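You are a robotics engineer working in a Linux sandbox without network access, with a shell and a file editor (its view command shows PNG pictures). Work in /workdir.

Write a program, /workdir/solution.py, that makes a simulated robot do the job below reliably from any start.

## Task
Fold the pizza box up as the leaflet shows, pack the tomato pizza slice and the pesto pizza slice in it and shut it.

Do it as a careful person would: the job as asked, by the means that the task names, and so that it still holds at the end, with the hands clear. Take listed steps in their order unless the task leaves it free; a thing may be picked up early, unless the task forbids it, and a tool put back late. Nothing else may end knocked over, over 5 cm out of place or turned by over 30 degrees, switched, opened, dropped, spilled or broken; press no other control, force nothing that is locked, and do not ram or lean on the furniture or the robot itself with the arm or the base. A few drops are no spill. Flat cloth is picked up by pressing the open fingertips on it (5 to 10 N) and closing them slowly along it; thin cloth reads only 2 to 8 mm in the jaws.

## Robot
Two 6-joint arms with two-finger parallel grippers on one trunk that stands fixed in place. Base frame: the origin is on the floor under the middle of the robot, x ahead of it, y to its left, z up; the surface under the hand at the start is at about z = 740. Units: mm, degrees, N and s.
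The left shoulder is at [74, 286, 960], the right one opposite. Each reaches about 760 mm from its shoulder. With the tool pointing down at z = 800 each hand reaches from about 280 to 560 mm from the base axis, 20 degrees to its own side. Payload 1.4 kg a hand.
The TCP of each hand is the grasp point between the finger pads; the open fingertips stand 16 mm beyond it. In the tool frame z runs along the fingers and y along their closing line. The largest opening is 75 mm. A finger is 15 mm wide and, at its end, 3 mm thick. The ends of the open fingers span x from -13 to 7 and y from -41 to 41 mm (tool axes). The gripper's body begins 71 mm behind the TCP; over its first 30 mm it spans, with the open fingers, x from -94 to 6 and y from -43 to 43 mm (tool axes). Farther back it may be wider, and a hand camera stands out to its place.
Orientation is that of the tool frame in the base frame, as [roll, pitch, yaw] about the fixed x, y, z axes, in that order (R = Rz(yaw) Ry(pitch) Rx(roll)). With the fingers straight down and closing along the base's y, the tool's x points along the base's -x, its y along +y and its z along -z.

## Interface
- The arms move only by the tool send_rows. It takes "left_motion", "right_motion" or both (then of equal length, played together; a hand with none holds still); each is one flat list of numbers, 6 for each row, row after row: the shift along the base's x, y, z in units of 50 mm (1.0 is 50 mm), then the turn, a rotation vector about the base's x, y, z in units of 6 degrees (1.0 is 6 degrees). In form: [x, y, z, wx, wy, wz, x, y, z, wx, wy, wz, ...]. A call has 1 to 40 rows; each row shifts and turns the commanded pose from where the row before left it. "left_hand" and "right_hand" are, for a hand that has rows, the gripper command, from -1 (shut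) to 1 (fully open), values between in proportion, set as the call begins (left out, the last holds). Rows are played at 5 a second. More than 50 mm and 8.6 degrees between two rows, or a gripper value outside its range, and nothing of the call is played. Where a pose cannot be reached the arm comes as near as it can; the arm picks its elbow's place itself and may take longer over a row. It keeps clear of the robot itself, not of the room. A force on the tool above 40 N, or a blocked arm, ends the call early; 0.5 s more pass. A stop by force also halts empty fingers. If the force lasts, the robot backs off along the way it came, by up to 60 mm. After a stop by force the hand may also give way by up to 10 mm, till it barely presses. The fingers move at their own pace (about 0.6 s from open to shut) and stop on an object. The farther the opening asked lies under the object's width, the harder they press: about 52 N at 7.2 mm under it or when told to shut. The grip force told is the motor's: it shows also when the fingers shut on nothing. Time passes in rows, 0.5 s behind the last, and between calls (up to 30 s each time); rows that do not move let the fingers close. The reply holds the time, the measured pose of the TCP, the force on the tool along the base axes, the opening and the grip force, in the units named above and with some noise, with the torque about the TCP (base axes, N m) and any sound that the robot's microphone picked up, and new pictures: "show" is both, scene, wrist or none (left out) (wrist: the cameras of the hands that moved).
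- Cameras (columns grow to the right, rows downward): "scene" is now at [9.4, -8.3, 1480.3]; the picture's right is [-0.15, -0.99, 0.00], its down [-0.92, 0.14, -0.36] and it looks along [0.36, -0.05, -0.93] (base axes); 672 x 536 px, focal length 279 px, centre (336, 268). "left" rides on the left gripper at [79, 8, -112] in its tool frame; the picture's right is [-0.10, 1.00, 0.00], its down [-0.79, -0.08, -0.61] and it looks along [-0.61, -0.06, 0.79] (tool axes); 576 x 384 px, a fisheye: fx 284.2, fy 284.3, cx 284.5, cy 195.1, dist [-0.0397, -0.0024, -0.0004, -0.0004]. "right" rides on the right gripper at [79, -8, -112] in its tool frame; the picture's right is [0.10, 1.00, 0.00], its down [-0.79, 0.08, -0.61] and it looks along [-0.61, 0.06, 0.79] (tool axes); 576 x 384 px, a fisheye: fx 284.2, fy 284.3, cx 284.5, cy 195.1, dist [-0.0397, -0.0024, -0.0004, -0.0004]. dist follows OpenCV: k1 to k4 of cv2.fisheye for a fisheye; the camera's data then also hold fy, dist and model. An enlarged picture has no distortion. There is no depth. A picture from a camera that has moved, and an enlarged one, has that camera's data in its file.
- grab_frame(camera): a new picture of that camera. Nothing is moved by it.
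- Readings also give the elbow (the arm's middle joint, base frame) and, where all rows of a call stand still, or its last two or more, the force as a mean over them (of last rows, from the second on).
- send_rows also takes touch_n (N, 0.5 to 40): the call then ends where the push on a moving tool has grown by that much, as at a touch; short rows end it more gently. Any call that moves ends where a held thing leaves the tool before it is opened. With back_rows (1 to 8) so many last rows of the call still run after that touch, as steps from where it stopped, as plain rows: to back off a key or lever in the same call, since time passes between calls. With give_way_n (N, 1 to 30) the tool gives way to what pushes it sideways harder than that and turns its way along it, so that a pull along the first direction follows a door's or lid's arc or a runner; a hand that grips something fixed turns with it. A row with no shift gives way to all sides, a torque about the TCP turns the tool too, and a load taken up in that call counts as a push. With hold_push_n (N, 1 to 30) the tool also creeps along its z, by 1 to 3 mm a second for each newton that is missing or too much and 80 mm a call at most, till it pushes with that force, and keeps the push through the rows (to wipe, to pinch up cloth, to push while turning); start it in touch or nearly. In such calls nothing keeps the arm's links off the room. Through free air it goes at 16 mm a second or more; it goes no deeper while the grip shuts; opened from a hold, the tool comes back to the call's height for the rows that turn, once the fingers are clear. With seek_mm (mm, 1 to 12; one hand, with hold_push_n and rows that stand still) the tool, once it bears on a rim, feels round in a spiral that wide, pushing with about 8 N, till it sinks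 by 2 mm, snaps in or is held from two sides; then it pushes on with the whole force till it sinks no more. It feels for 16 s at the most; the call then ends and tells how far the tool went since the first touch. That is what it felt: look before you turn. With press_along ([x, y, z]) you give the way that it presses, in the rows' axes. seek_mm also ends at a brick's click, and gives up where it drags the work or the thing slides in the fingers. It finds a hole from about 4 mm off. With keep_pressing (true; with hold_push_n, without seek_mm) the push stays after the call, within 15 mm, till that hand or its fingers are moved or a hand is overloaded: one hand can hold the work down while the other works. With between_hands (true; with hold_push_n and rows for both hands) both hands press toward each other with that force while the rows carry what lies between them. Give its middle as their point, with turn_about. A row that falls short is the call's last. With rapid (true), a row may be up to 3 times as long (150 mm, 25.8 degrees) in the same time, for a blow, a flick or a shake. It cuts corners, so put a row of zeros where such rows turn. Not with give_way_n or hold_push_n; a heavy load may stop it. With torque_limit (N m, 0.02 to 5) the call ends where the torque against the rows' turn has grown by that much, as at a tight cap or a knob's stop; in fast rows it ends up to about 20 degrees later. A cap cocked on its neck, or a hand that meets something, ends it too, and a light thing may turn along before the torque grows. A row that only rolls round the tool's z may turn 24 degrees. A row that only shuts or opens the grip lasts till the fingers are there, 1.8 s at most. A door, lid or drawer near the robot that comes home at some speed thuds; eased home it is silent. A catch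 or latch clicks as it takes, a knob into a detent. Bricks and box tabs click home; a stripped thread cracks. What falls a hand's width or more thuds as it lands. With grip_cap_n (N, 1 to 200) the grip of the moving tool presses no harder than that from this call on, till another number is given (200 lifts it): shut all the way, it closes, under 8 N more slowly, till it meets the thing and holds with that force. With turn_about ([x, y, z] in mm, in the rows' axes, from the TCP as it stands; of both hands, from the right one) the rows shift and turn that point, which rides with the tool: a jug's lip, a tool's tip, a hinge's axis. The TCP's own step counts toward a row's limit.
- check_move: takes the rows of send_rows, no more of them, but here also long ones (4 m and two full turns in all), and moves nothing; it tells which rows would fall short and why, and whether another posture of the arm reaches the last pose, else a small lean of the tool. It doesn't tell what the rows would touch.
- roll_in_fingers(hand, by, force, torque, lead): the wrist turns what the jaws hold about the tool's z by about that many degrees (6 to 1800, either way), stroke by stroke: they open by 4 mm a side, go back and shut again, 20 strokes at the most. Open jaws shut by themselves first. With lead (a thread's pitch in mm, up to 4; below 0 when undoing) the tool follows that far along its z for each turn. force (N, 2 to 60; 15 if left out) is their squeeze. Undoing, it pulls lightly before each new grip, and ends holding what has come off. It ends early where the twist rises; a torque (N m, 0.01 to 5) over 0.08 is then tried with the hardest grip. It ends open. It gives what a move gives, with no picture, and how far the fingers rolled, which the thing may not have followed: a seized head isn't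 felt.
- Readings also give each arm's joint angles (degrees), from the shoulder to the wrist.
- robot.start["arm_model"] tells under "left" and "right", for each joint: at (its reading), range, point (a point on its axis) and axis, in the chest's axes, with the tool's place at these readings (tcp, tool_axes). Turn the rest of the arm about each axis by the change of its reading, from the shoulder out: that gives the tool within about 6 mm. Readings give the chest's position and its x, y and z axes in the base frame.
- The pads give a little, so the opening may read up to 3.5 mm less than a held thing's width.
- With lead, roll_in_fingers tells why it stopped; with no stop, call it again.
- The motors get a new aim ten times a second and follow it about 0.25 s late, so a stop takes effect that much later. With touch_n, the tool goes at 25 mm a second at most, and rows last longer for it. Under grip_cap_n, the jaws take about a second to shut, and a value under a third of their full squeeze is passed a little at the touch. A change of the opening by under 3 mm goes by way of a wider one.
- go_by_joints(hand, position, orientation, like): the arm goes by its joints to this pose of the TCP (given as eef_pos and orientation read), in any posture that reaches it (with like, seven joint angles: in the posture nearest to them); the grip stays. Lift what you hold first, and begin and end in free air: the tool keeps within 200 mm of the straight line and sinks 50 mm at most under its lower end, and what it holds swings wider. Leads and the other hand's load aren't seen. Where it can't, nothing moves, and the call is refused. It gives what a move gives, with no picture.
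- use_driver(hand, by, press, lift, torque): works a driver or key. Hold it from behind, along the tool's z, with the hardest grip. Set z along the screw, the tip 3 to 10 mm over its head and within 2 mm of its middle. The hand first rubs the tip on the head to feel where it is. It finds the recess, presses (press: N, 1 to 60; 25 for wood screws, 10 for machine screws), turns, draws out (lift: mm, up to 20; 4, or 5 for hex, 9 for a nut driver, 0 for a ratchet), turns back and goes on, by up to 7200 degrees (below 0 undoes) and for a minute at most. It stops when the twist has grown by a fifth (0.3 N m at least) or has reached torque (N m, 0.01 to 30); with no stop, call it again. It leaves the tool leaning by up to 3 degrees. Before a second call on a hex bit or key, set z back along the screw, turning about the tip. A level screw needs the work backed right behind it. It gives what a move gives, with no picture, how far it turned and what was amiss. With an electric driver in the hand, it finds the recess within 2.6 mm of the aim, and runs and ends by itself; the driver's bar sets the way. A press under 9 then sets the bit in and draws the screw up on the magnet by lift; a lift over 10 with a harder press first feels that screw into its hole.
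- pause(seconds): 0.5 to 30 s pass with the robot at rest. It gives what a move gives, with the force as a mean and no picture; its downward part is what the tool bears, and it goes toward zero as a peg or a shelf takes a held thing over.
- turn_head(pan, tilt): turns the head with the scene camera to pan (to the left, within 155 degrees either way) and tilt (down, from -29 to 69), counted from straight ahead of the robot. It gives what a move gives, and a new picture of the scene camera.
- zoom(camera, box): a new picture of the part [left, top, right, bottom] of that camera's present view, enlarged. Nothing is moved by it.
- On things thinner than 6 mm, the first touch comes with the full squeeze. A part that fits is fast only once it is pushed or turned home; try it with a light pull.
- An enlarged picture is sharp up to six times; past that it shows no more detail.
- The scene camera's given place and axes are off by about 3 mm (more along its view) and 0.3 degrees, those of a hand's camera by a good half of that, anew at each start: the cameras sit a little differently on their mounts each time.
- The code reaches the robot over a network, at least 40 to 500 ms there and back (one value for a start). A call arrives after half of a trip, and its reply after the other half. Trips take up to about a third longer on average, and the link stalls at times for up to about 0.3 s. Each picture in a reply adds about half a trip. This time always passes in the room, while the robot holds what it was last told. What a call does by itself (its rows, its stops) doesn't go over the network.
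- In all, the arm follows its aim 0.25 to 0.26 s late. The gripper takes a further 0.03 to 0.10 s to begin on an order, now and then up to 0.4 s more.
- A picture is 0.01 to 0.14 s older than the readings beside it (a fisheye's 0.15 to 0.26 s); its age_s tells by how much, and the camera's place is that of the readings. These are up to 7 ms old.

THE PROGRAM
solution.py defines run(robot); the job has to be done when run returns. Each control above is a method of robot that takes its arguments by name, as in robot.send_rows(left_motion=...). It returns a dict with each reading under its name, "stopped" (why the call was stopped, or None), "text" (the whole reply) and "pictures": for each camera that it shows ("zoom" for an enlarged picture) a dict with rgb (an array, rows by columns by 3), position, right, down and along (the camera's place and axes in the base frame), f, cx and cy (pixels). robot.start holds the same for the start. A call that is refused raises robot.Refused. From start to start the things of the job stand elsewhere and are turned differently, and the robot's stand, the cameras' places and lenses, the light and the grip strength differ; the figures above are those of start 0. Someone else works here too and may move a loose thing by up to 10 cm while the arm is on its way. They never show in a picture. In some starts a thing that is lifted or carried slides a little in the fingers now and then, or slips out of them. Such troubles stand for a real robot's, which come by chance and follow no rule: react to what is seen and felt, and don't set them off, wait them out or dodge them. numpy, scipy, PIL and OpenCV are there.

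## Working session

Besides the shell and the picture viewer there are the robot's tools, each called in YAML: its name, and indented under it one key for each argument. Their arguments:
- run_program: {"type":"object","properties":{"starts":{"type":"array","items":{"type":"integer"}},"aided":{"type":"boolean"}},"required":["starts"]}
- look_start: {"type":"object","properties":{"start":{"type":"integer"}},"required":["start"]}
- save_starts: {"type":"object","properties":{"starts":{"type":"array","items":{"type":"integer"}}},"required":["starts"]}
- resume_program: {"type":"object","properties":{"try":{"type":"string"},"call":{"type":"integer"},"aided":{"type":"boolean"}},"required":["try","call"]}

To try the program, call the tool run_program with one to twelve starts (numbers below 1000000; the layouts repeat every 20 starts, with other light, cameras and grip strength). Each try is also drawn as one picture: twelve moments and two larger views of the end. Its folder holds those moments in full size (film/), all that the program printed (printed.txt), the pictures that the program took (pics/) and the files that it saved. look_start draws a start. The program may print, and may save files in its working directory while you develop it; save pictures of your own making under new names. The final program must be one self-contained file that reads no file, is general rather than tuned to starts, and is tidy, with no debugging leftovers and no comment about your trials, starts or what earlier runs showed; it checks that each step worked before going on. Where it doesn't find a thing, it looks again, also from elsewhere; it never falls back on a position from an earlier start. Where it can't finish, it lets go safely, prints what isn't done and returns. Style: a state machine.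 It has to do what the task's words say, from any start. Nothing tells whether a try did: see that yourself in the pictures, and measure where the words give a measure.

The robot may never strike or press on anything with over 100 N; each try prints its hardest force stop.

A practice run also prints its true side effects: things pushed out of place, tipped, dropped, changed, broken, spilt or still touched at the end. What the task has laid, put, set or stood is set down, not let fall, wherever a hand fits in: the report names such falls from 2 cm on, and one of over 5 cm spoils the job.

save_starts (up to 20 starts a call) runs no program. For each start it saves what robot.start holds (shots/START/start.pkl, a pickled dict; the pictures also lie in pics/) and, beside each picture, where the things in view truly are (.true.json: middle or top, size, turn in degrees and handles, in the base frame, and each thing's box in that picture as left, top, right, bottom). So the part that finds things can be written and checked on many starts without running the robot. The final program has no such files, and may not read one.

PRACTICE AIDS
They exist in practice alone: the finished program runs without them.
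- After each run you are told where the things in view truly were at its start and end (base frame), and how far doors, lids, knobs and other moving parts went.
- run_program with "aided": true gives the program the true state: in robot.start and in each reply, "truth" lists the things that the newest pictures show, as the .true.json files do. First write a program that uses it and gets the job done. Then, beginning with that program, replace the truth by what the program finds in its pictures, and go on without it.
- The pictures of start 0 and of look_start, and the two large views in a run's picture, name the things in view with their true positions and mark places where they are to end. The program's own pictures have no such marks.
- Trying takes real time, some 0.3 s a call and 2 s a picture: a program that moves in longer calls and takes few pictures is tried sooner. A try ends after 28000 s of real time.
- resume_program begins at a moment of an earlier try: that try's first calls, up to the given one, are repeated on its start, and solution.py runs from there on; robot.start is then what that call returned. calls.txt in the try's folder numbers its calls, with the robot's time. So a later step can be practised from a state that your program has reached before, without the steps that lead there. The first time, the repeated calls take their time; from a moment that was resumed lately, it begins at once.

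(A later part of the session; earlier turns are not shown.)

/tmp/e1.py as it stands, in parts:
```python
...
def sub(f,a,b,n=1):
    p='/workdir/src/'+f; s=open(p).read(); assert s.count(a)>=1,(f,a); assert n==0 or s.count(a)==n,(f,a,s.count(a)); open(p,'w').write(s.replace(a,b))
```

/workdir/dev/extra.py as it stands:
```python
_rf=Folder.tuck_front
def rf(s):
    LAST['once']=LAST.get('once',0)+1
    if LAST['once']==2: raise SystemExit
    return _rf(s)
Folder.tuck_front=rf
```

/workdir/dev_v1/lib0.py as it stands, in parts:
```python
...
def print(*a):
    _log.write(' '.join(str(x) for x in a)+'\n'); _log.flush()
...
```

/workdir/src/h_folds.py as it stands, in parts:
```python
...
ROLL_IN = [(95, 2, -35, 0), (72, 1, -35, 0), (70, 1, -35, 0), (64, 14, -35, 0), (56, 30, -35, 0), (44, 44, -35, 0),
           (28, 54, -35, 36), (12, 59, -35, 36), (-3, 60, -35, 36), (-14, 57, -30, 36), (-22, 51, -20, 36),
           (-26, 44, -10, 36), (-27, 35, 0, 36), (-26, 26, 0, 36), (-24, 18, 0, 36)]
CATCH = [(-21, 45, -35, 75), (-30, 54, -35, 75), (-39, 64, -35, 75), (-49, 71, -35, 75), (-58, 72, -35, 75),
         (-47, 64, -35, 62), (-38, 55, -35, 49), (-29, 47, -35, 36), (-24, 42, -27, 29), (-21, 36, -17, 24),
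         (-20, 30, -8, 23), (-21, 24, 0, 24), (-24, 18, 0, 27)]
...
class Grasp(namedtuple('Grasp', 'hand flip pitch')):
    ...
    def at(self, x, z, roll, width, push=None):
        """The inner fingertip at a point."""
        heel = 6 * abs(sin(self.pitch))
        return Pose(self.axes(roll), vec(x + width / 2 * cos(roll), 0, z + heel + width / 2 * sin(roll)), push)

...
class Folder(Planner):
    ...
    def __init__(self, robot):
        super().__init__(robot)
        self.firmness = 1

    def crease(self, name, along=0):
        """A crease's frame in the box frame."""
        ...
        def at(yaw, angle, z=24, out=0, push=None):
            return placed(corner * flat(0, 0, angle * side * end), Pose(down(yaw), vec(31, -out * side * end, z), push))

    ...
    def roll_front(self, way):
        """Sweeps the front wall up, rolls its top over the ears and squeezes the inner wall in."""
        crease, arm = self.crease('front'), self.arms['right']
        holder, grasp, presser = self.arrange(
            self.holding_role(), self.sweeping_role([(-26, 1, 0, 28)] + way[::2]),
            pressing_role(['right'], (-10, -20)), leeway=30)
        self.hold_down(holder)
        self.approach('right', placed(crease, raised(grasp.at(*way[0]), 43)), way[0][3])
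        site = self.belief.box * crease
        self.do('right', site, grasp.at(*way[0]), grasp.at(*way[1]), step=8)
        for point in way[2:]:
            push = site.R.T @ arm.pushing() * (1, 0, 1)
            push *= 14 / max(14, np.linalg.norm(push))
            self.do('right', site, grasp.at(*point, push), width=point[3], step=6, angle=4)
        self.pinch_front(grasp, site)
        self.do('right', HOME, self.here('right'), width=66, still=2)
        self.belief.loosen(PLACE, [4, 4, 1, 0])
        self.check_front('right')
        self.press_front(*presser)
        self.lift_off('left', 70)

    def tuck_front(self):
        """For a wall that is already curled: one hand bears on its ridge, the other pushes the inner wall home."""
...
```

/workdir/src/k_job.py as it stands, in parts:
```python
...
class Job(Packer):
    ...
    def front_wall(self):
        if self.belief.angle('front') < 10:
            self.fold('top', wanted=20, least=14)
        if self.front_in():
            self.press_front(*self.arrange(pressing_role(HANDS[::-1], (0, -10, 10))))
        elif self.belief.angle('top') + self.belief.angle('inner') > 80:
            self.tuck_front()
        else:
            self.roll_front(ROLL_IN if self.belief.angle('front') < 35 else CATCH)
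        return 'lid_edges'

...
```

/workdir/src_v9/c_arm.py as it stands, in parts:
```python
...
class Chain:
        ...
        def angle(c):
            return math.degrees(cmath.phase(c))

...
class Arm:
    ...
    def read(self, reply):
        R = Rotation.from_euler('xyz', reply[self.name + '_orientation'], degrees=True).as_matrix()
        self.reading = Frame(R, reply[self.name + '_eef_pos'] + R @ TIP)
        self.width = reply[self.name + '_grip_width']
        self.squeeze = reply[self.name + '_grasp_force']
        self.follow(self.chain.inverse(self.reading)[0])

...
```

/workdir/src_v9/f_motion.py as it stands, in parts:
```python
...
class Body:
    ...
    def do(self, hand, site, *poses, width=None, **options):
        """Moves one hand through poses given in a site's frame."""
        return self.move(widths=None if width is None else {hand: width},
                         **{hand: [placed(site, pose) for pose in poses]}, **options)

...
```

```bash
cd /workdir; sh V 099_start46 262 403 front,top,inner | grep -v "let_go\|views\|press_down" | head -20; cat runs/099_start46/printed.txt | tail; grep -i "click" runs/099_start46/*.txt | head
```

```text
262 tuck_front l[-2 43 -1] w0.0 g42 F[-1 0 -19] W18 r[-2 -87 46] w0.0 g42 F[0 1 1] W2 T(345,106,0,0,0) front=85 inner=79 top=23
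263 tuck_front l[-2 43 -1] w0.0 g42 F[-1 0 -19] W17 r[-6 -75 45] w0.0 g42 F[0 7 -4] W7 T(345,107,0,0,0) front=91 inner=79 top=40
264 tuck_front l[-2 43 -1] w0.0 g42 F[-1 0 -19] W19 r[-9 -75 41] w0.0 g42 F[1 9 -15] W17 T(345,107,0,0,0) front=91 inner=75 top=48
265 tuck_front l[-2 43 -1] w0.0 g42 F[-1 0 -19] W16 r[-9 -80 37] w0.0 g42 F[1 4 -24] W23 T(345,107,0,0,0) front=91 inner=71 top=58
266 tuck_front l[-4 45 12] w0.0 g42 F[0 1 2] W0 r[-9 -79 37] w0.0 g42 F[1 4 -24] W24 T(345,107,0,0,0) front=91 inner=71 top=59
267 tuck_front l[-4 -28 20] w0.0 g42 F[0 -2 -2] W1 r[-9 -79 37] w0.0 g42 F[1 4 -24] W22 T(345,107,0,0,0) front=91 inner=71 top=59
268 tuck_front l[-1 -57 18] w0.0 g43 F[-1 -3 -3] W1 r[-9 -79 38] w0.0 g42 F[1 4 -24] W21 T(345,107,0,0,0) front=91 inner=80 top=60
269 tuck_front l[-2 -76 20] w0.0 g42 F[-1 -7 -1] W4 r[-9 -79 38] w0.0 g42 F[1 4 -24] W23 T(345,107,0,0,0) front=91 inner=104 top=65
270 tuck_front l[-3 -83 19] w0.0 g42 F[-1 -16 -5] W12 r[-9 -80 38] w0.0 g42 F[1 4 -24] W25 T(345,107,4,0,2) front=90 inner=110 top=70
271 tuck_front l[-3 -82 19] w0.0 g42 F[-1 -16 -5] W12 r[-9 -80 38] w0.0 g42 F[1 4 -24] W25 T(345,106,2,0,1) front=90 inner=110 top=70
272 tuck_front l[-3 -29 24] w0.0 g42 F[-1 -1 -1] W1 r[-9 -80 38] w0.0 g43 F[1 4 -23] W22 T(345,106,1,0,0) front=91 inner=108 top=70
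273 tuck_front l[1 47 63] w0.0 g42 F[0 -1 -2] W0 r[-9 -80 38] w0.0 g43 F[1 4 -23] W22 T(345,106,1,0,0) front=91 inner=108 top=70
274 tuck_front l[1 47 63] w0.0 g42 F[0 -1 -2] W1 r[-5 -77 35] w0.0 g42 F[1 2 -25] W23 T(345,106,1,0,0) front=91 inner=99 top=80
275 tuck_front l[1 47 63] w0.0 g42 F[0 -1 -2] W0 r[-3 -80 40] w0.0 g42 F[0 0 0] W0 T(345,106,1,0,0) front=89 inner=99 top=79
276 finish_front l[1 47 63] w0.0 g42 F[0 -1 -2] W0 r[-3 -76 71] w0.0 g42 F[0 0 0] W0 T(345,106,1,0,0) front=89 inner=99 top=79
runs/099_start46/log.txt:  NOTE 274 heard: click, click
```

resume_program:
  try: "080_start47"
  call: 298
  aided: true

```text
start 47: the program ran to its end; ended at 930 s after 28 calls; force stops 1, the hardest at 40 N; side effects: none; picture: runs/100_start47/film.png
truly, at the start (base frame, mm): pizza box middle [251.0, 49.0, 741.0], turned -23.0 degrees; tomato pizza slice middle [309.0, -332.0, 763.0], turned 17.0 degrees; pizza box inside top [251.0, 51.0, 743.0], turned -23.0 degrees; pesto pizza slice middle [286.0, -235.0, 763.0], turned 10.0 degrees; serving board middle [297.0, -283.0, 746.0], turned 14.0 degrees; pizza box front wall middle [210.0, -48.0, 741.0], turned to -0.0 degrees (shut 90.0, open 0.0); pizza box wall top middle [201.0, -68.0, 741.0], turned to 0.0 degrees (shut 90.0, open 0.0); pizza box right front ear middle [301.0, -87.0, 741.0], turned to 0.0 degrees (shut 90.0, open 0.0); pizza box right side middle [343.0, 10.0, 741.0], turned to 0.0 degrees (shut 90.0, open 0.0); pizza box inner wall middle [193.0, -88.0, 741.0], turned to 0.0 degrees (shut 90.0, open 0.0); pizza box left front ear middle [117.0, -10.0, 741.0], turned to 0.0 degrees (shut 90.0, open 0.0); pizza box left side middle [158.0, 88.0, 741.0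], turned to 0.0 degrees (shut 90.0, open 0.0); pizza box back wall middle [291.0, 146.0, 741.0], turned to -0.0 degrees (shut 90.0, open 0.0); pizza box right back ear middle [383.0, 107.0, 741.0], turned to 0.0 degrees (shut 90.0, open 0.0); pizza box left back ear middle [199.0, 184.0, 741.0], turned to 0.0 degrees (shut 90.0, open 0.0); leaflet middle [566.0, 51.0, 873.0], turned -90.0 degrees
truly, at the end (base frame, mm): pizza box middle [345.0, 125.0, 742.0], turned 0.0 degrees; tomato pizza slice middle [309.0, -332.0, 763.0], turned 17.0 degrees; pizza box inside top [345.0, 126.0, 743.0], turned 0.0 degrees; pesto pizza slice middle [286.0, -235.0, 763.0], turned 10.0 degrees; pizza box wall top middle [344.0, 41.0, 779.0], turned to 79.0 degrees (shut 90.0, open 0.0); pizza box inner wall middle [344.0, 45.0, 762.0], turned to 99.6 degrees (shut 90.0, open 0.0); pizza box front wall middle [344.0, 38.0, 760.0], turned to 89.3 degrees (shut 90.0, open 0.0); pizza box right back ear middle [406.0, 209.0, 761.0], turned to 86.9 degrees (shut 90.0, open 0.0); pizza box left front ear middle [285.0, 42.0, 761.0], turned to 89.4 degrees (shut 90.0, open 0.0); pizza box left back ear middle [284.0, 209.0, 761.0], turned to 87.9 degrees (shut 90.0, open 0.0); pizza box right front ear middle [404.0, 41.0, 761.0], turned to 89.4 degrees (shut 90.0, open 0.0); pizza box back wall middle [345.0, 230.0, 742.0], turned to -0.1 degrees (shut 90.0, open 0.0); pizza box right side middle [427.0, 124.0, 760.0], turned to 88.2 degrees (shut 90.0, open 0.0); pizza box left side middle [263.0, 125.0, 760.0], turned to 88.2 degrees (shut 90.0, open 0.0); pizza box lid middle [346.0, 330.0, 741.0], turned to 0.1 degrees (shut 90.0, open 0.0); pizza box right lid wing middle [437.0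, 332.0, 742.0], turned to 0.1 degrees (shut 90.0, open 0.0)
truly, parts that move: pizza box front wall turns from 90 (shut) to 0 (open) degrees: -0 at the start, -0.1 to 91.4 on the way, 89.3 at the end; pizza box wall top turns from 90 (shut) to 0 (open) degrees: 0 at the start, -2.7 to 98.4 on the way, 79 at the end; pizza box right front ear turns from 90 (shut) to 0 (open) degrees: 0 at the start, -27.7 to 146.9 on the way, 89.4 at the end; pizza box right side turns from 90 (shut) to 0 (open) degrees: 0 at the start, 0 to 145.7 on the way, 88.2 at the end; pizza box inner wall turns from 90 (shut) to 0 (open) degrees: 0 at the start, -1.4 to 136.3 on the way, 99.6 at the end; pizza box left front ear turns from 90 (shut) to 0 (open) degrees: 0 at the start, -17 to 149.3 on the way, 89.4 at the end; pizza box left side turns from 90 (shut) to 0 (open) degrees: 0 at the start, 0 to 143.6 on the way, 88.2 at the end; pizza box back wall turns from 90 (shut) to 0 (open) degrees: -0 at the start, -1.2 to 0.5 on the way, -0.1 at the end
```

```bash
cd /workdir; sh V 100_start47 298 403 front,top,inner | grep -v "let_go\|views" | head -34; cat runs/100_start47/printed.txt | tail; grep -i "click\|stop" runs/100_start47/log.txt | head
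```

```text
299 travel l[-82 -25 78] w36.1 g0 F[0 0 -3] W0 T(337,112,0,2,0) front=52 inner=81 top=16
 LOOK left 120/122 d(1,-3,0) inner 62/81 top 36/16
300 carry l[-84 -24 26] w36.1 g0 F[0 0 -3] W1 T(337,112,0,2,0) front=52 inner=81 top=16
301 carry l[-83 -25 26] w2.1 g59 F[0 0 -2] W0 T(335,112,0,2,0) front=52 inner=81 top=16
302 carry l[-75 -10 27] w2.1 g59 F[0 0 -2] W1 T(345,125,2,0,1) front=52 inner=81 top=16
303 carry l[-76 -9 27] w25.7 g0 F[0 0 -1] W1 T(345,125,0,0,0) front=52 inner=81 top=16
304 rise l[-81 -23 107] w25.7 g0 F[0 0 0] W0 T(345,125,0,0,0) front=52 inner=81 top=16
 LOOK left 123/126 d(0,-0,1) inner 64/81 top 36/16
 ARRANGE ('left', -1, 0), ('right', 90)) at [345.3 124.6 0.5] 9.5s
305 travel l[-1 35 77] w0.0 g45 F[0 -1 -3] W0 T(345,125,0,0,0) front=52 inner=81 top=16
 LOOK left 175/185 d(-0,1,-0) inner 63/81 top 37/16
306 press_down l[-2 36 15] w0.0 g46 F[0 -1 -2] W2 T(345,125,0,0,0) front=52 inner=81 top=16
307 press_down l[-5 42 -2] w0.0 g45 F[-3 1 -18] W18 T(345,125,0,0,0) front=52 inner=81 top=16
308 travel l[-5 42 -2] w0.0 g45 F[-3 1 -18] W18 r[-2 -131 74] w0.1 g45 F[0 2 -1] W0 T(345,125,0,0,0) front=52 inner=81 top=16
 LOOK right 74/80 d(-1,-0,-0) inner 63/81 top 34/16
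309 tuck_front l[-5 42 -2] w0.0 g45 F[-3 1 -18] W16 r[-2 -131 28] w0.1 g45 F[0 0 0] W1 T(345,125,0,0,0) front=52 inner=81 top=16
310 tuck_front l[-5 42 -2] w0.0 g45 F[-3 1 -18] W17 r[0 -117 33] w0.1 g46 F[1 2 -3] W3 T(345,125,0,0,0) front=53 inner=81 top=16
311 tuck_front l[-5 42 -2] w0.0 g45 F[-3 1 -18] W16 r[-1 -102 40] w0.1 g45 F[0 3 -1] W1 T(345,125,0,0,0) front=72 inner=81 top=18
312 tuck_front l[-5 42 -2] w0.0 g46 F[-3 1 -18] W17 r[0 -88 47] w0.1 g45 F[0 4 -2] W2 T(345,125,0,0,0) front=85 inner=81 top=21
313 tuck_front l[-5 42 -2] w0.0 g46 F[-3 1 -18] W18 r[-5 -78 44] w0.1 g45 F[0 8 -5] W8 T(345,125,0,0,0) front=91 inner=81 top=40
314 tuck_front l[-5 42 -2] w0.0 g46 F[-3 1 -18] W18 r[-7 -78 42] w0.1 g45 F[0 11 -17] W17 T(345,125,0,0,0) front=91 inner=75 top=48
315 tuck_front l[-5 42 -2] w0.0 g45 F[-3 1 -18] W17 r[-7 -82 37] w0.1 g45 F[0 4 -24] W23 T(345,125,0,0,0) front=91 inner=71 top=58
316 tuck_front l[-4 44 15] w0.0 g46 F[0 0 -1] W0 r[-7 -81 38] w0.1 g45 F[0 4 -25] W24 T(345,125,0,0,0) front=91 inner=71 top=59
317 tuck_front l[-3 -30 22] w0.0 g45 F[0 -2 -2] W1 r[-7 -81 38] w0.1 g45 F[0 4 -24] W23 T(345,125,0,0,0) front=91 inner=71 top=59
318 tuck_front l[0 -60 21] w0.0 g45 F[0 -3 -3] W3 r[-7 -81 38] w0.1 g46 F[0 4 -24] W22 T(345,125,0,0,0) front=91 inner=73 top=59
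319 tuck_front l[-4 -77 22] w0.0 g45 F[0 -8 -4] W6 r[-7 -81 38] w0.1 g45 F[0 4 -25] W24 T(345,125,0,0,0) front=90 inner=97 top=62
320 tuck_front l[-4 -92 22] w0.0 g45 F[-1 -13 -4] W10 r[-7 -92 37] w0.1 g46 F[0 6 -26] W27 T(345,120,27,0,18) front=90 inner=109 top=70
321 tuck_front l[-4 -92 21] w0.0 g45 F[-1 -13 -4] W10 r[-7 -92 37] w0.1 g45 F[-1 6 -26] W24 T(345,120,27,0,18) front=90 inner=105 top=76
322 tuck_front l[-1 -32 25] w0.0 g46 F[0 -1 -2] W0 r[-3 -83 40] w0.1 g45 F[0 4 -24] W22 T(345,125,1,0,0) front=91 inner=100 top=78
323 tuck_front l[2 44 64] w0.0 g45 F[0 0 -1] W2 r[-3 -83 40] w0.1 g45 F[0 4 -24] W23 T(345,125,1,0,0) front=91 inner=100 top=78
324 tuck_front l[2 44 65] w0.0 g45 F[0 0 -1] W0 r[-3 -79 35] w0.1 g45 F[0 2 -24] W23 T(345,125,1,0,0) front=91 inner=100 top=79
325 tuck_front l[2 44 65] w0.0 g45 F[0 0 -1] W0 r[-2 -79 42] w0.1 g45 F[0 0 -1] W1 T(345,125,1,0,0) front=89 inner=100 top=79
326 finish_front l[2 44 65] w0.0 g45 F[0 0 -1] W1 r[-3 -77 75] w0.1 g46 F[0 0 0] W0 T(345,125,1,0,0) front=89 inner=100 top=79
  NOTE 324 heard: click, click
```

```bash
cd /workdir; rm dev/extra.py; python3 - <<'E'
exec(open('/tmp/e1.py').read())
sub('k_job.py',"""        elif self.belief.angle('top') + self.belief.angle('inner') > 80:
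            self.tuck_front()
        else:
            self.roll_front(ROLL_IN if self.belief.angle('front') < 35 else CATCH)
""","""        elif self.belief.angle('front') < 35:
            self.roll_front(ROLL_IN)
        elif self.sweeps < 2 or self.belief.angle('top') + self.belief.angle('inner') < 80:
            self.roll_front(CATCH)
        else:
            self.tuck_front()
""")
sub('h_folds.py',"        self.firmness = 1\n\n    def crease","        self.firmness, self.sweeps = 1, 0\n\n    def crease")
sub('h_folds.py',"""        site = self.belief.box * crease
        self.do('right', site, grasp.at(*way[0]), grasp.at(*way[1]), step=8)
""","""        site, self.sweeps = self.belief.box * crease, self.sweeps + 1
        self.do('right', site, grasp.at(*way[0]), grasp.at(*way[1]), step=8)
""")
E
ls -d runs/080_* runs/079_*; cat dev/dbg.py | head -80; cat src/j_pack.py
```

```text
runs/079_start27
runs/079_start33
runs/079_start40
runs/079_start41
runs/079_start43
runs/079_start45
runs/079_start49
runs/079_start51
runs/079_start53
runs/079_start56
runs/079_start57
runs/079_start59
runs/080_start40
runs/080_start42
runs/080_start44
runs/080_start46
runs/080_start47
runs/080_start48
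runs/080_start49
runs/080_start50
runs/080_start52
runs/080_start54
runs/080_start58
runs/080_start59
import pickle, base64, io, time
T0=time.time(); CALLS=open('calltimes.txt','w')
np.set_printoptions(precision=1,suppress=True,linewidth=200)
_log=open('log.txt','w')
def log(*a):
    _log.write(' '.join(str(x) for x in a)+'\n'); _log.flush()
TN={'right side':'side+','left side':'side-','right front ear':'front ear+','left front ear':'front ear-','right back ear':'back ear+','left back ear':'back ear-','front wall':'front','wall top':'top','inner wall':'inner','back wall':'back','lid':'lid','right lid wing':'wing+','left lid wing':'wing-','lid flap':'flap'}
SH=lambda n:n.replace('front ear','fe').replace('back ear','be')
def truth(r): return {t['name'].replace('pizza box ','').replace('pizza box','box'):t for t in r.get('truth',[])}
def tangles(r): return {TN[n]:t['now'] for n,t in truth(r).items() if n in TN}
def tstr(r,only=None):
    b=truth(r).get('box')
    return ('T(%d,%d,%d,%d,%d) '%(*b['centre'][:2],b['centre'][2]-741,b['yaw'],b['tilt']) if b else 'T ')+' '.join('%s=%d'%(SH(n),round(a)) for n,a in sorted(tangles(r).items()) if abs(a)>1.5 and (not only or any(o in n for o in only)))
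def bstr(B,only=None): return 'B(%.0f,%.0f,%.1f) '%tuple(B.x[:3])+' '.join('%s=%d'%(SH(n),round(B.angle(n))) for n in sorted(CREASES) if abs(B.angle(n))>1.5 and (not only or any(o in n for o in only)))
class Spy:
    """counts calls, logs notes"""
    def __init__(s,robot,n=0): s.r=robot; s.start=robot.start; s.Refused=robot.Refused; s.n=n
    def __getattr__(s,name):
        def call(**k):
            t=time.time(); r=getattr(s.r,name)(**k); s.n+=1; CALLS.write('%d %s at %.1f took %.1f sim %.1f pics %d\n'%(s.n,name,t-T0,time.time()-t,r.get('time_s',0),len(r.get('pictures') or {}))); CALLS.flush()
            if name!='check_move':
              for l in r['text'].split('\n'):
                if not l.startswith(('time_s','left_','right_','chest','head pan','left joints allow','right joints allow','stops so far')) and name!='zoom': log('  NOTE',s.n,l[:200])
            return r
        return call
def overlay(B,name,pic,fit=None):
    im=cv2.resize(pic.data['rgb'],None,fx=2,fy=2,interpolation=cv2.INTER_CUBIC); x=B.x if fit is None else fit.x
    idx,own,al,asd,fac,ont=B.outline(name,pic,x)
    if len(idx):
      pts=B.linearise(name,pic,x,idx,own,np.zeros(2))[2]; u=pic.project(B.camera(name,pic,x)[0].inverse()(pts))
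      good=set(fit.index[fit.agree]) if fit else set()
      for i,p,o in zip(idx,u,ont): cv2.circle(im,(int(p[0]*2+1),int(p[1]*2+1)),2,(0,0,255) if i in good else (255,0,0) if o else (255,0,255),-1)
    return im
def save(job,tag):
    r=job.robot; job.robot=None; rep=job.__dict__.pop('reply',None); job.__dict__.pop('picture',None)
    pickle.dump((r.n,freeze(job)),open('cp_%s.pkl'%tag,'wb')); job.robot=r; job.reply=rep; log('== checkpoint',tag,'call',r.n)
def freeze(o):
    if isinstance(o,(Frame,Pose)): return ('@',type(o).__name__,[freeze(v) for v in o])
    if isinstance(o,np.ndarray): return ('#',o.tolist())
    if isinstance(o,np.generic): return o.item()
    if isinstance(o,dict): return {k:freeze(v) for k,v in o.items()}
    if isinstance(o,list): return [freeze(v) for v in o]
    if isinstance(o,tuple) and hasattr(o,'_fields'): return ('@',type(o).__name__,[freeze(v) for v in o])
    if hasattr(o,'__dict__') and type(o).__name__ in globals(): return ('$',type(o).__name__,freeze(o.__dict__))
    return o
def thaw(o):
    if isinstance(o,tuple) and o and isinstance(o[0],str):
        if o[0]=='@': return globals()[o[1]](*[thaw(v) for v in o[2]])
        if o[0]=='#': return np.array(o[1])
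        if o[0]=='$':
            c=globals()[o[1]]; r=c.__new__(c); r.__dict__.update(thaw(o[2])); return r
    if isinstance(o,dict): return {k:thaw(v) for k,v in o.items()}
    if isinstance(o,list): return [thaw(v) for v in o]
    return o
def restore(robot):
    n,st=pickle.loads(base64.b64decode(CHECKPOINT)); job=thaw(st); job.robot=Spy(robot,n); job.belief.arms=job.arms; job.reply=robot.start
    return job
# --------------------------------------------------------------------------- packing

SLICE_CORNERS = np.array([(x, y, 0) for x in (-62.5, 62.5) for y in (-26, 26)])
BOARD_HEIGHT, CARRY_HEIGHT, SLICE_GRIP = 12, 50, 12


class Hold(namedtuple('Hold', 'hand flip pitch heading')):
    """Jaws across the middle of a slice, and the way the slice is to lie in the box."""

    def at(self, height):
        """The hand's pose in the slice's frame."""
        return Pose(turn(Y, self.pitch) @ down(self.flip), vec(-3, 0, height + 6 * abs(sin(self.pitch))))


HOLDS = [Hold(hand, flip, pitch, heading) for pitch in (0, -12, 12, -24, 24, -36, 36) for hand in HANDS[::-1]
         for flip in (0, 180) for heading in (-90, 90) if pitch * heading < 1500]


class Packer(Closer):
    """Finds the slices and lays them side by side in the box."""

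    def __init__(self, robot):
        super().__init__(robot)
        self.slices, self.boxed, self.handled, self.carry_height = {}, set(), set(), CARRY_HEIGHT

    def note_slice(self, kind, place):
        """Keeps a slice's place: in the box frame if it is in the box, with which it then moves."""
        inside = self.belief.box.inverse() * place
        self.boxed = self.boxed | {kind} if np.abs(inside.t[:2]).max() < 70 else self.boxed - {kind}
        self.slices[kind] = inside if kind in self.boxed else place

    def place(self, kind):
        return self.belief.box * self.slices[kind] if kind in self.boxed else self.slices[kind]

    def sight(self, kind, name, picture, guess, radius, **options):
        return find_slice(kind, picture, self.belief.camera(name, picture, self.belief.x)[0], guess, radius, **options)

    def find_slices(self):
        self.slices = {}
        middle = flat(430, -50, 0, self.belief.box.t[2] + BOARD_HEIGHT)
        for name, picture in self.views(zoom=True):
            for kind in set(SLICES) - set(self.slices):
                found = self.sight(kind, name, picture, middle, 420)
                if found:
                    self.note_slice(kind, found)
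            if len(self.slices) == len(SLICES):
                return
        raise Trouble('a slice is not found')

    def empty(self):
        return not self.boxed

    def packed(self, kind):
        """Whether a slice lies in its own half of the box, clear of the lid's wings and flap."""
        x, y, _ = (self.belief.box.inverse() * self.place(kind))(SLICE_CORNERS).T
        x = x * np.sign(x.mean())
        return x.min() > 2 and x.max() < 72 and y.min() > -70 and y.max() < 77

    def follow_slice(self, kind, hand, reply, radius, **options):
        """Takes a slice's place from a hand's picture. Returns how far off it was expected."""
        guess = self.place(kind)
        level = self.belief.box.t[2] + (2 * HALF if kind in self.boxed else BOARD_HEIGHT)
        guess = Frame(guess.R, vec(*guess.t[:2], level))
        found = self.sight(kind, hand, Picture(reply['pictures'][hand]), guess, radius, **options)
        if found is None:
            raise Trouble('the %s slice is not where it was' % kind)
        self.note_slice(kind, found)
        return apart(guess, found)

    def slot(self, kind, hold):
        """A slice's place in the box frame: the half away from the other slice."""
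        other, = set(SLICES) - {kind}
        side = -1 if self.belief.box.inverse()(self.place(other).t)[0] > 0 else 1
        return flat(36 * side, 2, hold.heading, 2 * HALF)

    def carry_way(self, start, end):
        """Poses of a hand on a low way from over one place to over another."""
        height = self.belief.box.t[2] + self.carry_height
        return [Pose(R, vec(*t[:2], max(height, t[2]))) for R, t in (between(start, end, i / 4) for i in range(5))]

    def choose_hold(self, kind):
        """The hand and posture that reach both the slice and its slot."""
        def picking(hold):
            box = self.belief.box
            poses = [placed(self.place(kind), hold.at(height)) for height in (2, 70)]
            way = self.carry_way(poses[0], placed(box * self.slot(kind, hold), hold.at(2)))
            rolls = [self.arms[hold.hand].chain.inverse(pose)[0][5] for pose in way]
            ease = min(self.ease(hold.hand, pose, ~FINGERS) for pose in poses + way[1:3])
            return min(ease, GOOD) if np.abs(np.diff(rolls)).max() < 90 else -99

        eases = {hold: picking(hold) for hold in HOLDS}
        bar = max(0, max(eases.values()) - 2)
        role = {hold: [placed(self.slot(kind, hold), hold.at(height)) for height in (2, 70)]
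                for hold in HOLDS if eases[hold] >= bar}
        if not role:
            raise Trouble('the %s slice is out of reach' % kind)
        return self.arrange(role, leeway=math.inf)

    def hover_over(self, kind):
        """Brings a hand over a slice, following it if it has been moved."""
        for _ in range(4):
            hold = self.choose_hold(kind)
            reply = self.travel(hold.hand, placed(self.place(kind), hold.at(70)), self.floor(),
                                width=66 if kind in self.boxed else OPEN, cap=200, still=2, show='wrist')
            if kind in self.boxed:
                self.look(hold.hand, reply)
            if self.follow_slice(kind, hold.hand, reply, 130) < 45:
                return hold
        raise Trouble('the %s slice keeps moving' % kind)

    def check_grip(self, kind, hand):
        if not 42 < self.arms[hand].width < 60:
            self.held = None
            raise Trouble('the %s slice is not in the fingers' % kind)

    def pick(self, kind, hold):
        """Grips a slice. One that was handled before may lie askew and hang low, so it will be carried higher."""
        hand, level = hold.hand, self.belief.box.t[2]
        reply = self.do(hand, self.place(kind), hold.at(30), step=12, still=2, show='wrist')
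        self.follow_slice(kind, hand, reply, 25, yaws=range(-18, 19, 6))
        site = self.place(kind)
        self.reach(site, 2, **{hand: [hold.at(24)]})
        self.do(hand, site, hold.at(level - site.t[2]), step=4)
        site = Frame(site.R, site.t + Z * np.clip(self.here(hand, site).t[2] - hold.at(0).t[2], -BOARD_HEIGHT, 25))
        self.arms[hand].trim = np.zeros(6)
        self.do(hand, site, hold.at(2.5), step=6)
        self.do(hand, site, hold.at(2.5), width=0, cap=SLICE_GRIP, still=7)
        self.held, self.carry_height = (hand, self.here(hand)), CARRY_HEIGHT + 18 * (kind in self.handled)
        self.handled.add(kind)
        self.check_grip(kind, hand)

    def lay_in(self, kind, hold):
        hand, grip = hold.hand, Frame(*hold.at(2)[:2])

        def over_slot(height):
            return raised(placed(self.belief.box * self.slot(kind, hold), Pose(*grip)), height)

        way = self.carry_way(self.here(hand), over_slot(0))
        self.do(hand, HOME, way[0], step=8)
        self.check_grip(kind, hand)
        for _ in range(3):
            reply = self.do(hand, HOME, *way[1:], step=16, angle=5, still=2, show='wrist')
            self.check_grip(kind, hand)
            box, tool = self.belief.box, self.belief.tool(hand)
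            found = self.sight(kind, hand, Picture(reply['pictures'][hand]), tool * grip.inverse(), 30, yaws=[0])
            if found:
                grip = Frame(grip.R, vec(found.inverse()(tool.t)[0], *grip.t[1:]))
            self.look(hand, reply)
            if apart(box, self.belief.box) < 20:
                break
            way = self.carry_way(self.here(hand), over_slot(0))
        self.reach(HOME, 2, **{hand: [over_slot(CARRY_HEIGHT - 5)]})
        self.check_grip(kind, hand)
        self.do(hand, HOME, over_slot(12), step=8)
        if self.here(hand).t[2] > over_slot(19).t[2] and self.arms[hand].pushing()[2] < -3:
            raise Trouble('the place for the %s slice is not free' % kind)
        self.held = hand, over_slot(0)
        self.note_slice(kind, self.belief.box * self.slot(kind, hold))
        self.set_down()

    def set_down(self):
        """Lowers the slice in the fingers to where it was last meant to lie, and lets go."""
        (hand, pose), self.held = self.held, None
        if np.linalg.norm((self.here(hand).t - pose.t)[:2]) > 15:
            self.do(hand, HOME, *self.carry_way(self.here(hand), pose), step=16, angle=5)
        self.do(hand, HOME, raised(pose, -6), step=4)
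        self.do(hand, HOME, self.here(hand), width=62, cap=200, still=2)
        self.lift_off(hand, 70)

    def pack(self, kind):
        """Looks at a slice and packs it, until it is seen to lie packed."""
        for _ in range(4):
            hold = self.hover_over(kind)
            if self.packed(kind):
                return
            self.pick(kind, hold)
            self.lay_in(kind, hold)
        raise Trouble('the %s slice does not lie well in the box' % kind)
```

View /workdir/runs/080_start49/film.png

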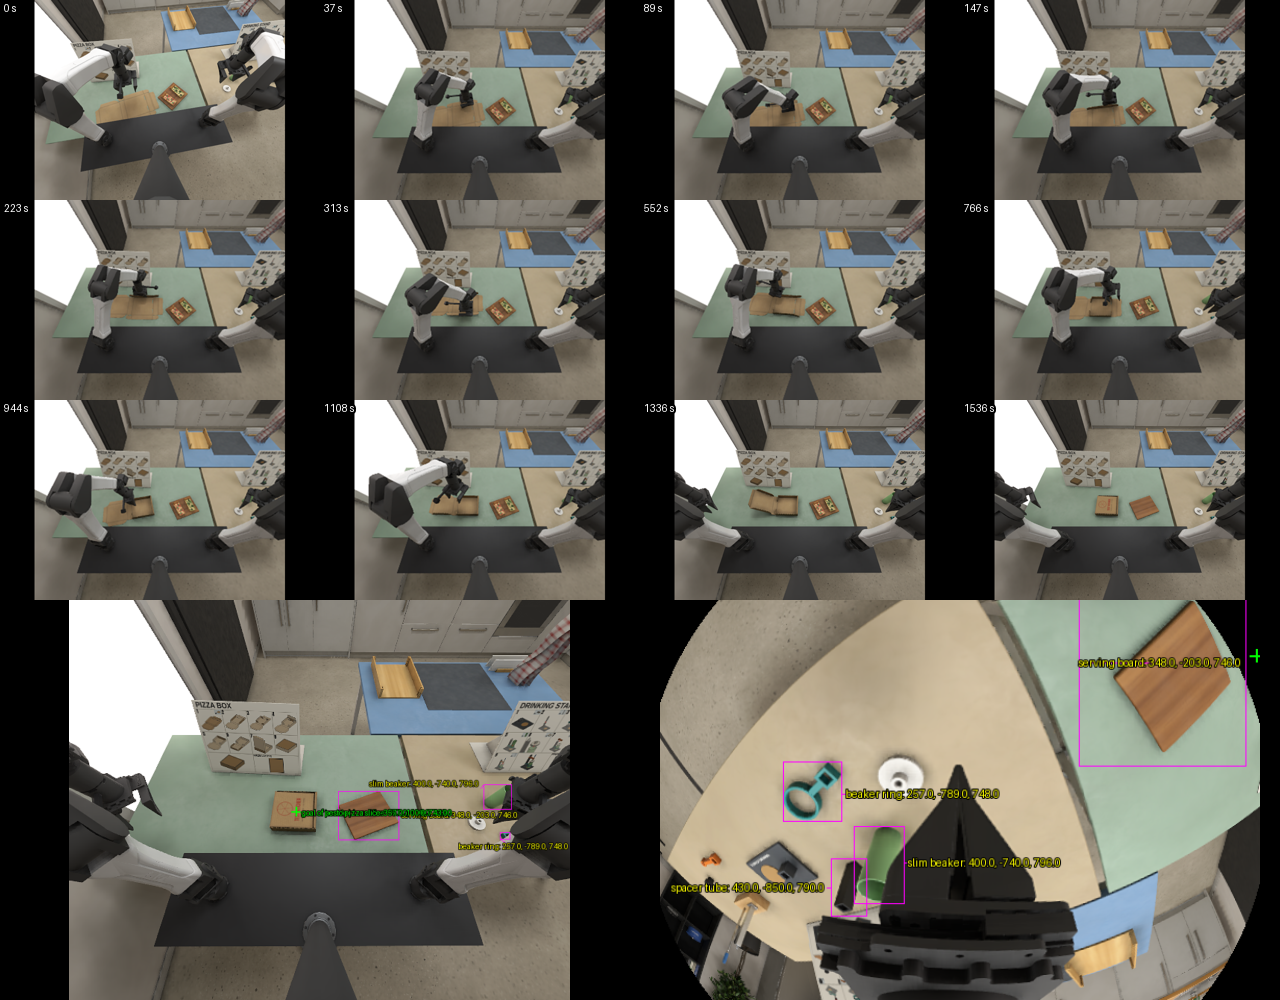

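```bash
cd /workdir; ls runs/080_start49/film; python3 - <<'E'
import cv2,glob,numpy as np
fs=sorted(glob.glob('runs/080_start49/film/*.png'))
ims=[]
for f in fs[:12]:
    im=cv2.imread(f); 
    if len(ims)==0: print(im.shape)
    h,w=im.shape[:2]
    c=im[int(h*.40):int(h*.70),int(w*.35):int(w*.75)]
    c=cv2.resize(c,(420,250)); cv2.putText(c,f.split('/')[-1],(5,15),0,.5,(0,0,255),1); ims.append(c)
cv2.imwrite('m.png',np.vstack([np.hstack(ims[i:i+3]) for i in range(0,12,3)]))
E
grep -n "ARRANGE\|== check\|Trouble\|TROUBLE" runs/080_start49/log.txt | head -60; cat src/e_room.py
```

```text
00_0s.png
01_37s.png
02_89s.png
03_147s.png
04_223s.png
05_313s.png
06_552s.png
07_766s.png
08_944s.png
09_1108s.png
10_1336s.png
11_1536s.png
(400, 640, 3)
# --------------------------------------------------------------------------- the table top


def square(cells):
    return np.ones((cells, cells), np.uint8)


def morph(mask, operation, cells):
    return cv2.morphologyEx(mask.astype(np.uint8), operation, square(cells)) > 0


class Room:
    """The table's extent and the heights of what stands on it, from the scene camera."""
    CORNER, CELL, SHAPE = vec(100, -600), 5, (160, 280)
    LOW, TALL = 40, 280

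    def __init__(self, belief, picture):
        self.level = belief.box.t[2]
        cells = np.stack(np.meshgrid(*map(np.arange, self.SHAPE), indexing='ij'), -1)
        points = np.dstack([self.CORNER + cells * self.CELL, np.full(self.SHAPE, self.level)])
        camera = belief.camera('scene', picture, belief.x)[0]
        colours = picture.sample(picture.project(camera.inverse()(points)))
        tint = chroma(colours) - table_chroma(picture)
        eye = belief.box.inverse()(camera.t)
        rays = belief.box.inverse()(points.reshape(-1, 3)) - eye
        card = PATTERN.cast(panel_frames(belief.x[ANGLES]), eye, rays)[1].reshape(self.SHAPE) >= 0
        bare = morph(np.linalg.norm(tint, axis=-1) < 0.07, cv2.MORPH_OPEN, 3)
        dark = colours.max(-1) < 0.55 * np.median(colours.max(-1)[bare])
        dark = morph(morph(dark, cv2.MORPH_OPEN, 5), cv2.MORPH_DILATE, 3)
        _, parts, sizes, _ = cv2.connectedComponentsWithStats(bare.astype(np.uint8))
        bare &= sizes[parts, cv2.CC_STAT_AREA] > 1000
        table = cv2.fillConvexPoly(np.zeros(self.SHAPE, np.uint8),
                                   cv2.convexHull(np.argwhere(bare)[:, ::-1].astype(np.int32)), 1)
        self.inside = cv2.distanceTransform(table, cv2.DIST_L2, 3) * self.CELL
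        bare |= morph(card, cv2.MORPH_DILATE, 5)
        things = morph((table > 0) & ~bare & ~dark, cv2.MORPH_OPEN, 5)
        pale = things & (np.linalg.norm(tint, axis=-1) < 0.2)
        tall = morph(morph(pale, cv2.MORPH_OPEN, 3), cv2.MORPH_CLOSE, 21)
        tall = morph(morph(tall, cv2.MORPH_OPEN, 15), cv2.MORPH_DILATE, 15) & tall
        for row in range(self.SHAPE[0] // 4, 0, -1):
            things[row - 1] |= things[row] & ~bare[row - 1]
        rise = np.cumsum(np.maximum.accumulate(tall), 0) * self.CELL * 2.5
        heights = np.where(rise > 0, np.minimum(self.LOW + rise, self.TALL), things * self.LOW)
        self.heights = cv2.dilate(heights.astype(np.float32), square(5))

    def cells(self, points):
        index = np.round((points[..., :2] - self.CORNER) / self.CELL).astype(int)
        return tuple(np.moveaxis(np.clip(index, 0, np.array(self.SHAPE) - 1), -1, 0))

    def hits(self, points):
        """How many of the points lie in something that stands on the table."""
        heights = self.heights[self.cells(points)]
        return int(((heights > 0) & (points[..., 2] < self.level + heights)).sum())

    def bare(self, points):
        return (self.inside[self.cells(points)] > 5) & (self.heights[self.cells(points)] == 0)

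    def margin(self, box):
        """How far the middle of the box is from the table's edge."""
        return self.inside[self.cells(box.t)]
```

View /workdir/m.png

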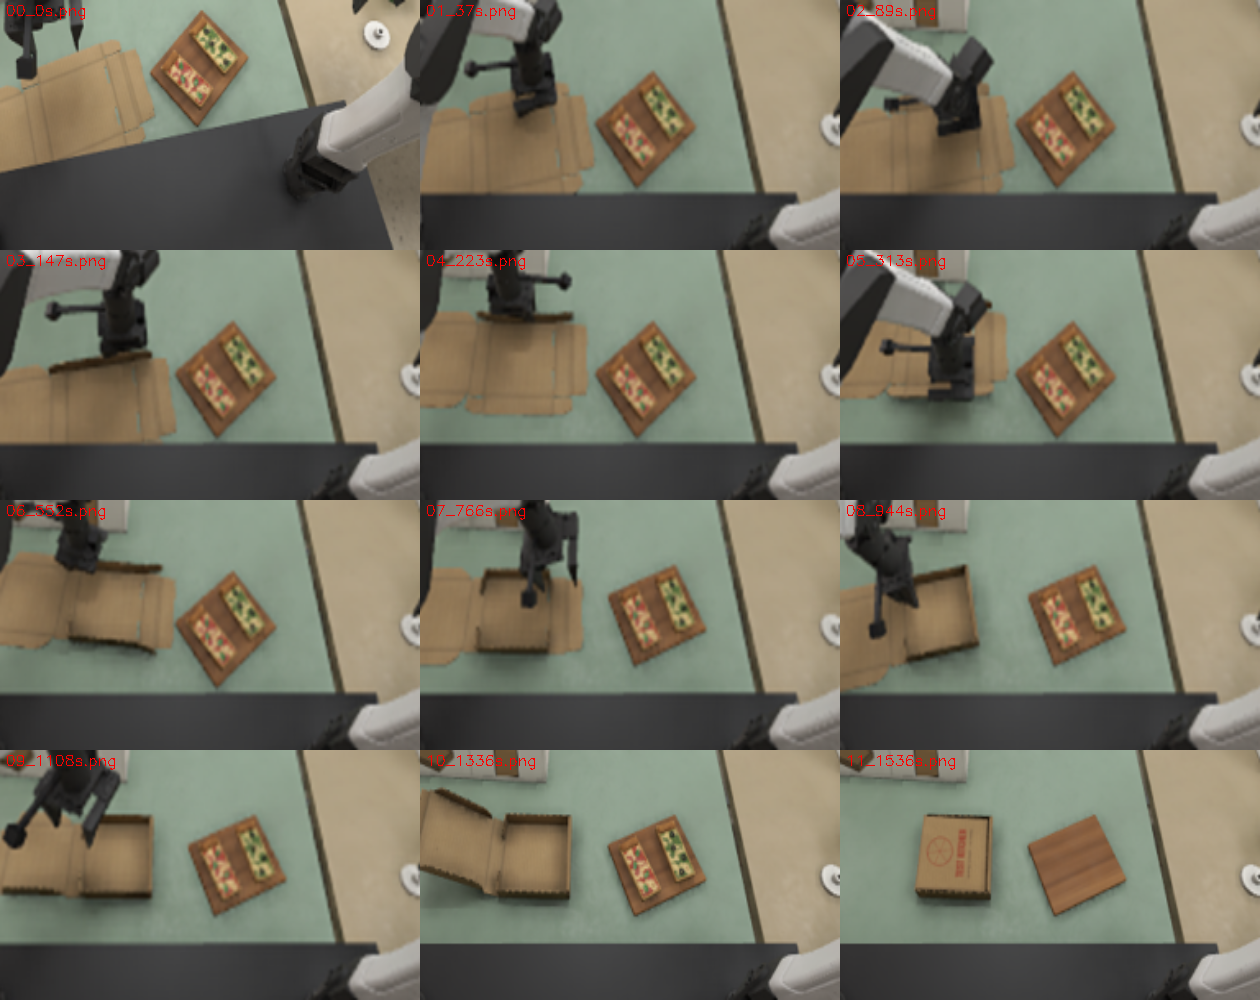

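```bash
cd /workdir; grep -n "sim 5[4-9][0-9]\.\|sim 76[0-9]\." runs/080_start49/calltimes.txt | sed -n '1p;$p'; cat V; cat dev/trace.py | head -60; cat runs/080_start49/printed.txt | head
```

```text
184:184 send_rows at 449.0 took 2.1 sim 540.0 pics 0
256:256 send_rows at 675.3 took 1.9 sim 768.8 pics 1
# V run from to [names to keep]
awk -v a=$2 -v b=$3 '/^[0-9]/{n=$1} n>=a&&n<=b' runs/$1/verb.txt | python3 -c "
import sys,re
keep='${4:-side}'.split(',')
for l in sys.stdin:
    l=re.sub(r'([a-z]+[+-]?)=(-?\d+) ?',lambda m:m[0] if any(m[1].startswith(k) for k in keep) else '',l.replace('Grasp(hand=','').replace('flip=','').replace('pitch=',''))
    print(re.sub(r' +',' ',re.sub(r':\d+ ',' ',l)).replace('[ ','[').rstrip()[:170])"
# dev tracing
_take,_look,_arr,_stroke,_shift=Body.take,Body.look,Planner.arrange,Folder.stroke,Planner.shift_box
import sys as _sys
VERB=open('verb.txt','w'); LAST={}
def where():
    f=_sys._getframe(2); out=[]
    while f and len(out)<1:
        if f.f_code.co_name not in('take','send','move','do','reach','pause','look','approach','lift_off','park','tk','lk'): out.append('%s:%d'%(f.f_code.co_name,f.f_lineno))
        f=f.f_back
    return out[0]
def tk(s,r):
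    _take(s,r); LAST['r']=r if r.get('truth') else LAST.get('r',r); I=s.belief.box.inverse(); o=''
    for h,a in s.arms.items():
        t=I*s.belief.tool(h)
        if t.t[2]<205: o+=' %s%s w%.1f g%.0f F%s W%d'%(h[0],t.t.round().astype(int),a.width,a.squeeze,(I.R@a.pushing()).round().astype(int),np.linalg.norm(r.get(h+'_wrist_force',[0])))
    VERB.write('%d %s%s %s\n'%(s.robot.n,where(),o,tstr(r) if r.get('truth') else '')); VERB.flush(); return r
def diff(s):
    r=LAST['r']; b=truth(r).get('box')
    if not b: return ''
    return 'd(%.0f,%.0f,%.0f) '%tuple(s.belief.x[:3]-(b['centre'][:2]+[b['yaw']]))+' '.join('%s %d/%d'%(SH(n),round(s.belief.angle(n)),round(a)) for n,a in sorted(tangles(r).items()) if abs(a-s.belief.angle(n))>5)
_upd=Belief.update
def upd(B,name,pic,*a):
    pre=(B.x.copy(),B.P.copy(),freeze(B.palettes),freeze(B.arms)); f=_upd(B,name,pic,*a); n=JOB.robot.n
    pickle.dump((name,pre,LAST['r'].get('truth'),(pic.data['position'],pic.data.get('age_s',0)),dict(finished=set(B.finished))),open('look_%d.pkl'%n,'wb'))
    VERB.write('   LOOK %s %s %s\n'%(name,f and '%d/%d'%(f.agree.sum(),f.judged.sum()),diff(JOB))); return f
Belief.update=upd
def arr(s,*roles,**k):
    t=time.time(); o=_arr(s,*roles,**k); VERB.write('   ARRANGE %s at %s %.1fs\n'%(o,s.belief.x[:3],time.time()-t)); LAST['o']=o; return o
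def shift(s,goal):
    b=s.belief.x[:3].copy(); _shift(s,goal); log(s.robot.n,'shift',b.round().astype(int),'goal',goal.t[:2],round(bearing(*goal.R[:2,0])),'->',s.belief.x[:3].round().astype(int))
def strk(s,name,goal,hold,along):
    a=s.tilt(name); r=_stroke(s,name,goal,hold,along); T=tangles(LAST['r'])
    log(s.robot.n,'stroke',name,tuple(LAST['o']),'%d->%d'%(a,s.tilt(name)),'true',round(T.get(name,-99)),(round(T.get('inner',-99)) if name=='top' else ''),'bent %d'%goal if r else '',s.belief.x[:3].round().astype(int),diff(s)); return r
Body.take,Planner.arrange,Folder.stroke,Planner.shift_box=tk,arr,strk,shift
_sight,_pick,_lay=Packer.sight,Packer.pick,Packer.lay_in
def tsl(kind,inbox=False):
    T=truth(LAST['r']); t=T.get(kind+' pizza slice'); b=T.get('box')
    if not t: return ''
    F=flat(*t['centre'][:2],t['yaw'],t['foot_top_z'][0])
    if inbox and b: F=flat(*b['centre'][:2],b['yaw'],740).inverse()*F
    return 'true%s yaw %d tilt %d'%(F.t.round().astype(int),bearing(*F.R[:2,0]),t['tilt'])
def sight(s,kind,name,*a,**k):
    f=_sight(s,kind,name,*a,**k); VERB.write('   SIGHT %s %s %s %s\n'%(kind,name,f and '%s yaw %d'%(f.t.round().astype(int),bearing(*f.R[:2,0])),tsl(kind))); return f
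def lay(s,kind,hold):
    _lay(s,kind,hold); log(s.robot.n,'laid',kind,tuple(hold),tsl(kind,True))
Packer.sight,Packer.lay_in=sight,lay
def staged(name):
    f=getattr(Job,name)
    def g(s):
        if name in STATES:
            r=s.robot; s.robot=None; room=s.room; s.belief.room=None; pickle.dump((r.n,LAST['r'].get('time_s'),freeze(s),room and {k:(v.astype(np.uint16) if isinstance(v,np.ndarray) else v) for k,v in room.__dict__.items()}),open('cp_%s_%d.pkl'%(name,r.n),'wb')); s.robot=r; s.belief.room=room
        if name==STOP_AT: return 'done'
        try: r=f(s)
        except Exception as e:
            import traceback
            log(s.robot.n,'TROUBLE in',name,[x.name+':%d'%x.lineno for x in traceback.extract_tb(e.__traceback__) if x.name not in('g','do','move','send','arr','strk')][-3:],str(e)[:150]); raise
        log(s.robot.n,'==',name,'t=%d'%LAST['r'].get('time_s',0),tstr(LAST['r'],STATES[name].creases or ['top'] if name in STATES else ['xx']),diff(s)); return r
    setattr(Job,name,g)
for _n in list(STATES)+['survey','recover','calibrate']: staged(_n)
def run(robot):
```

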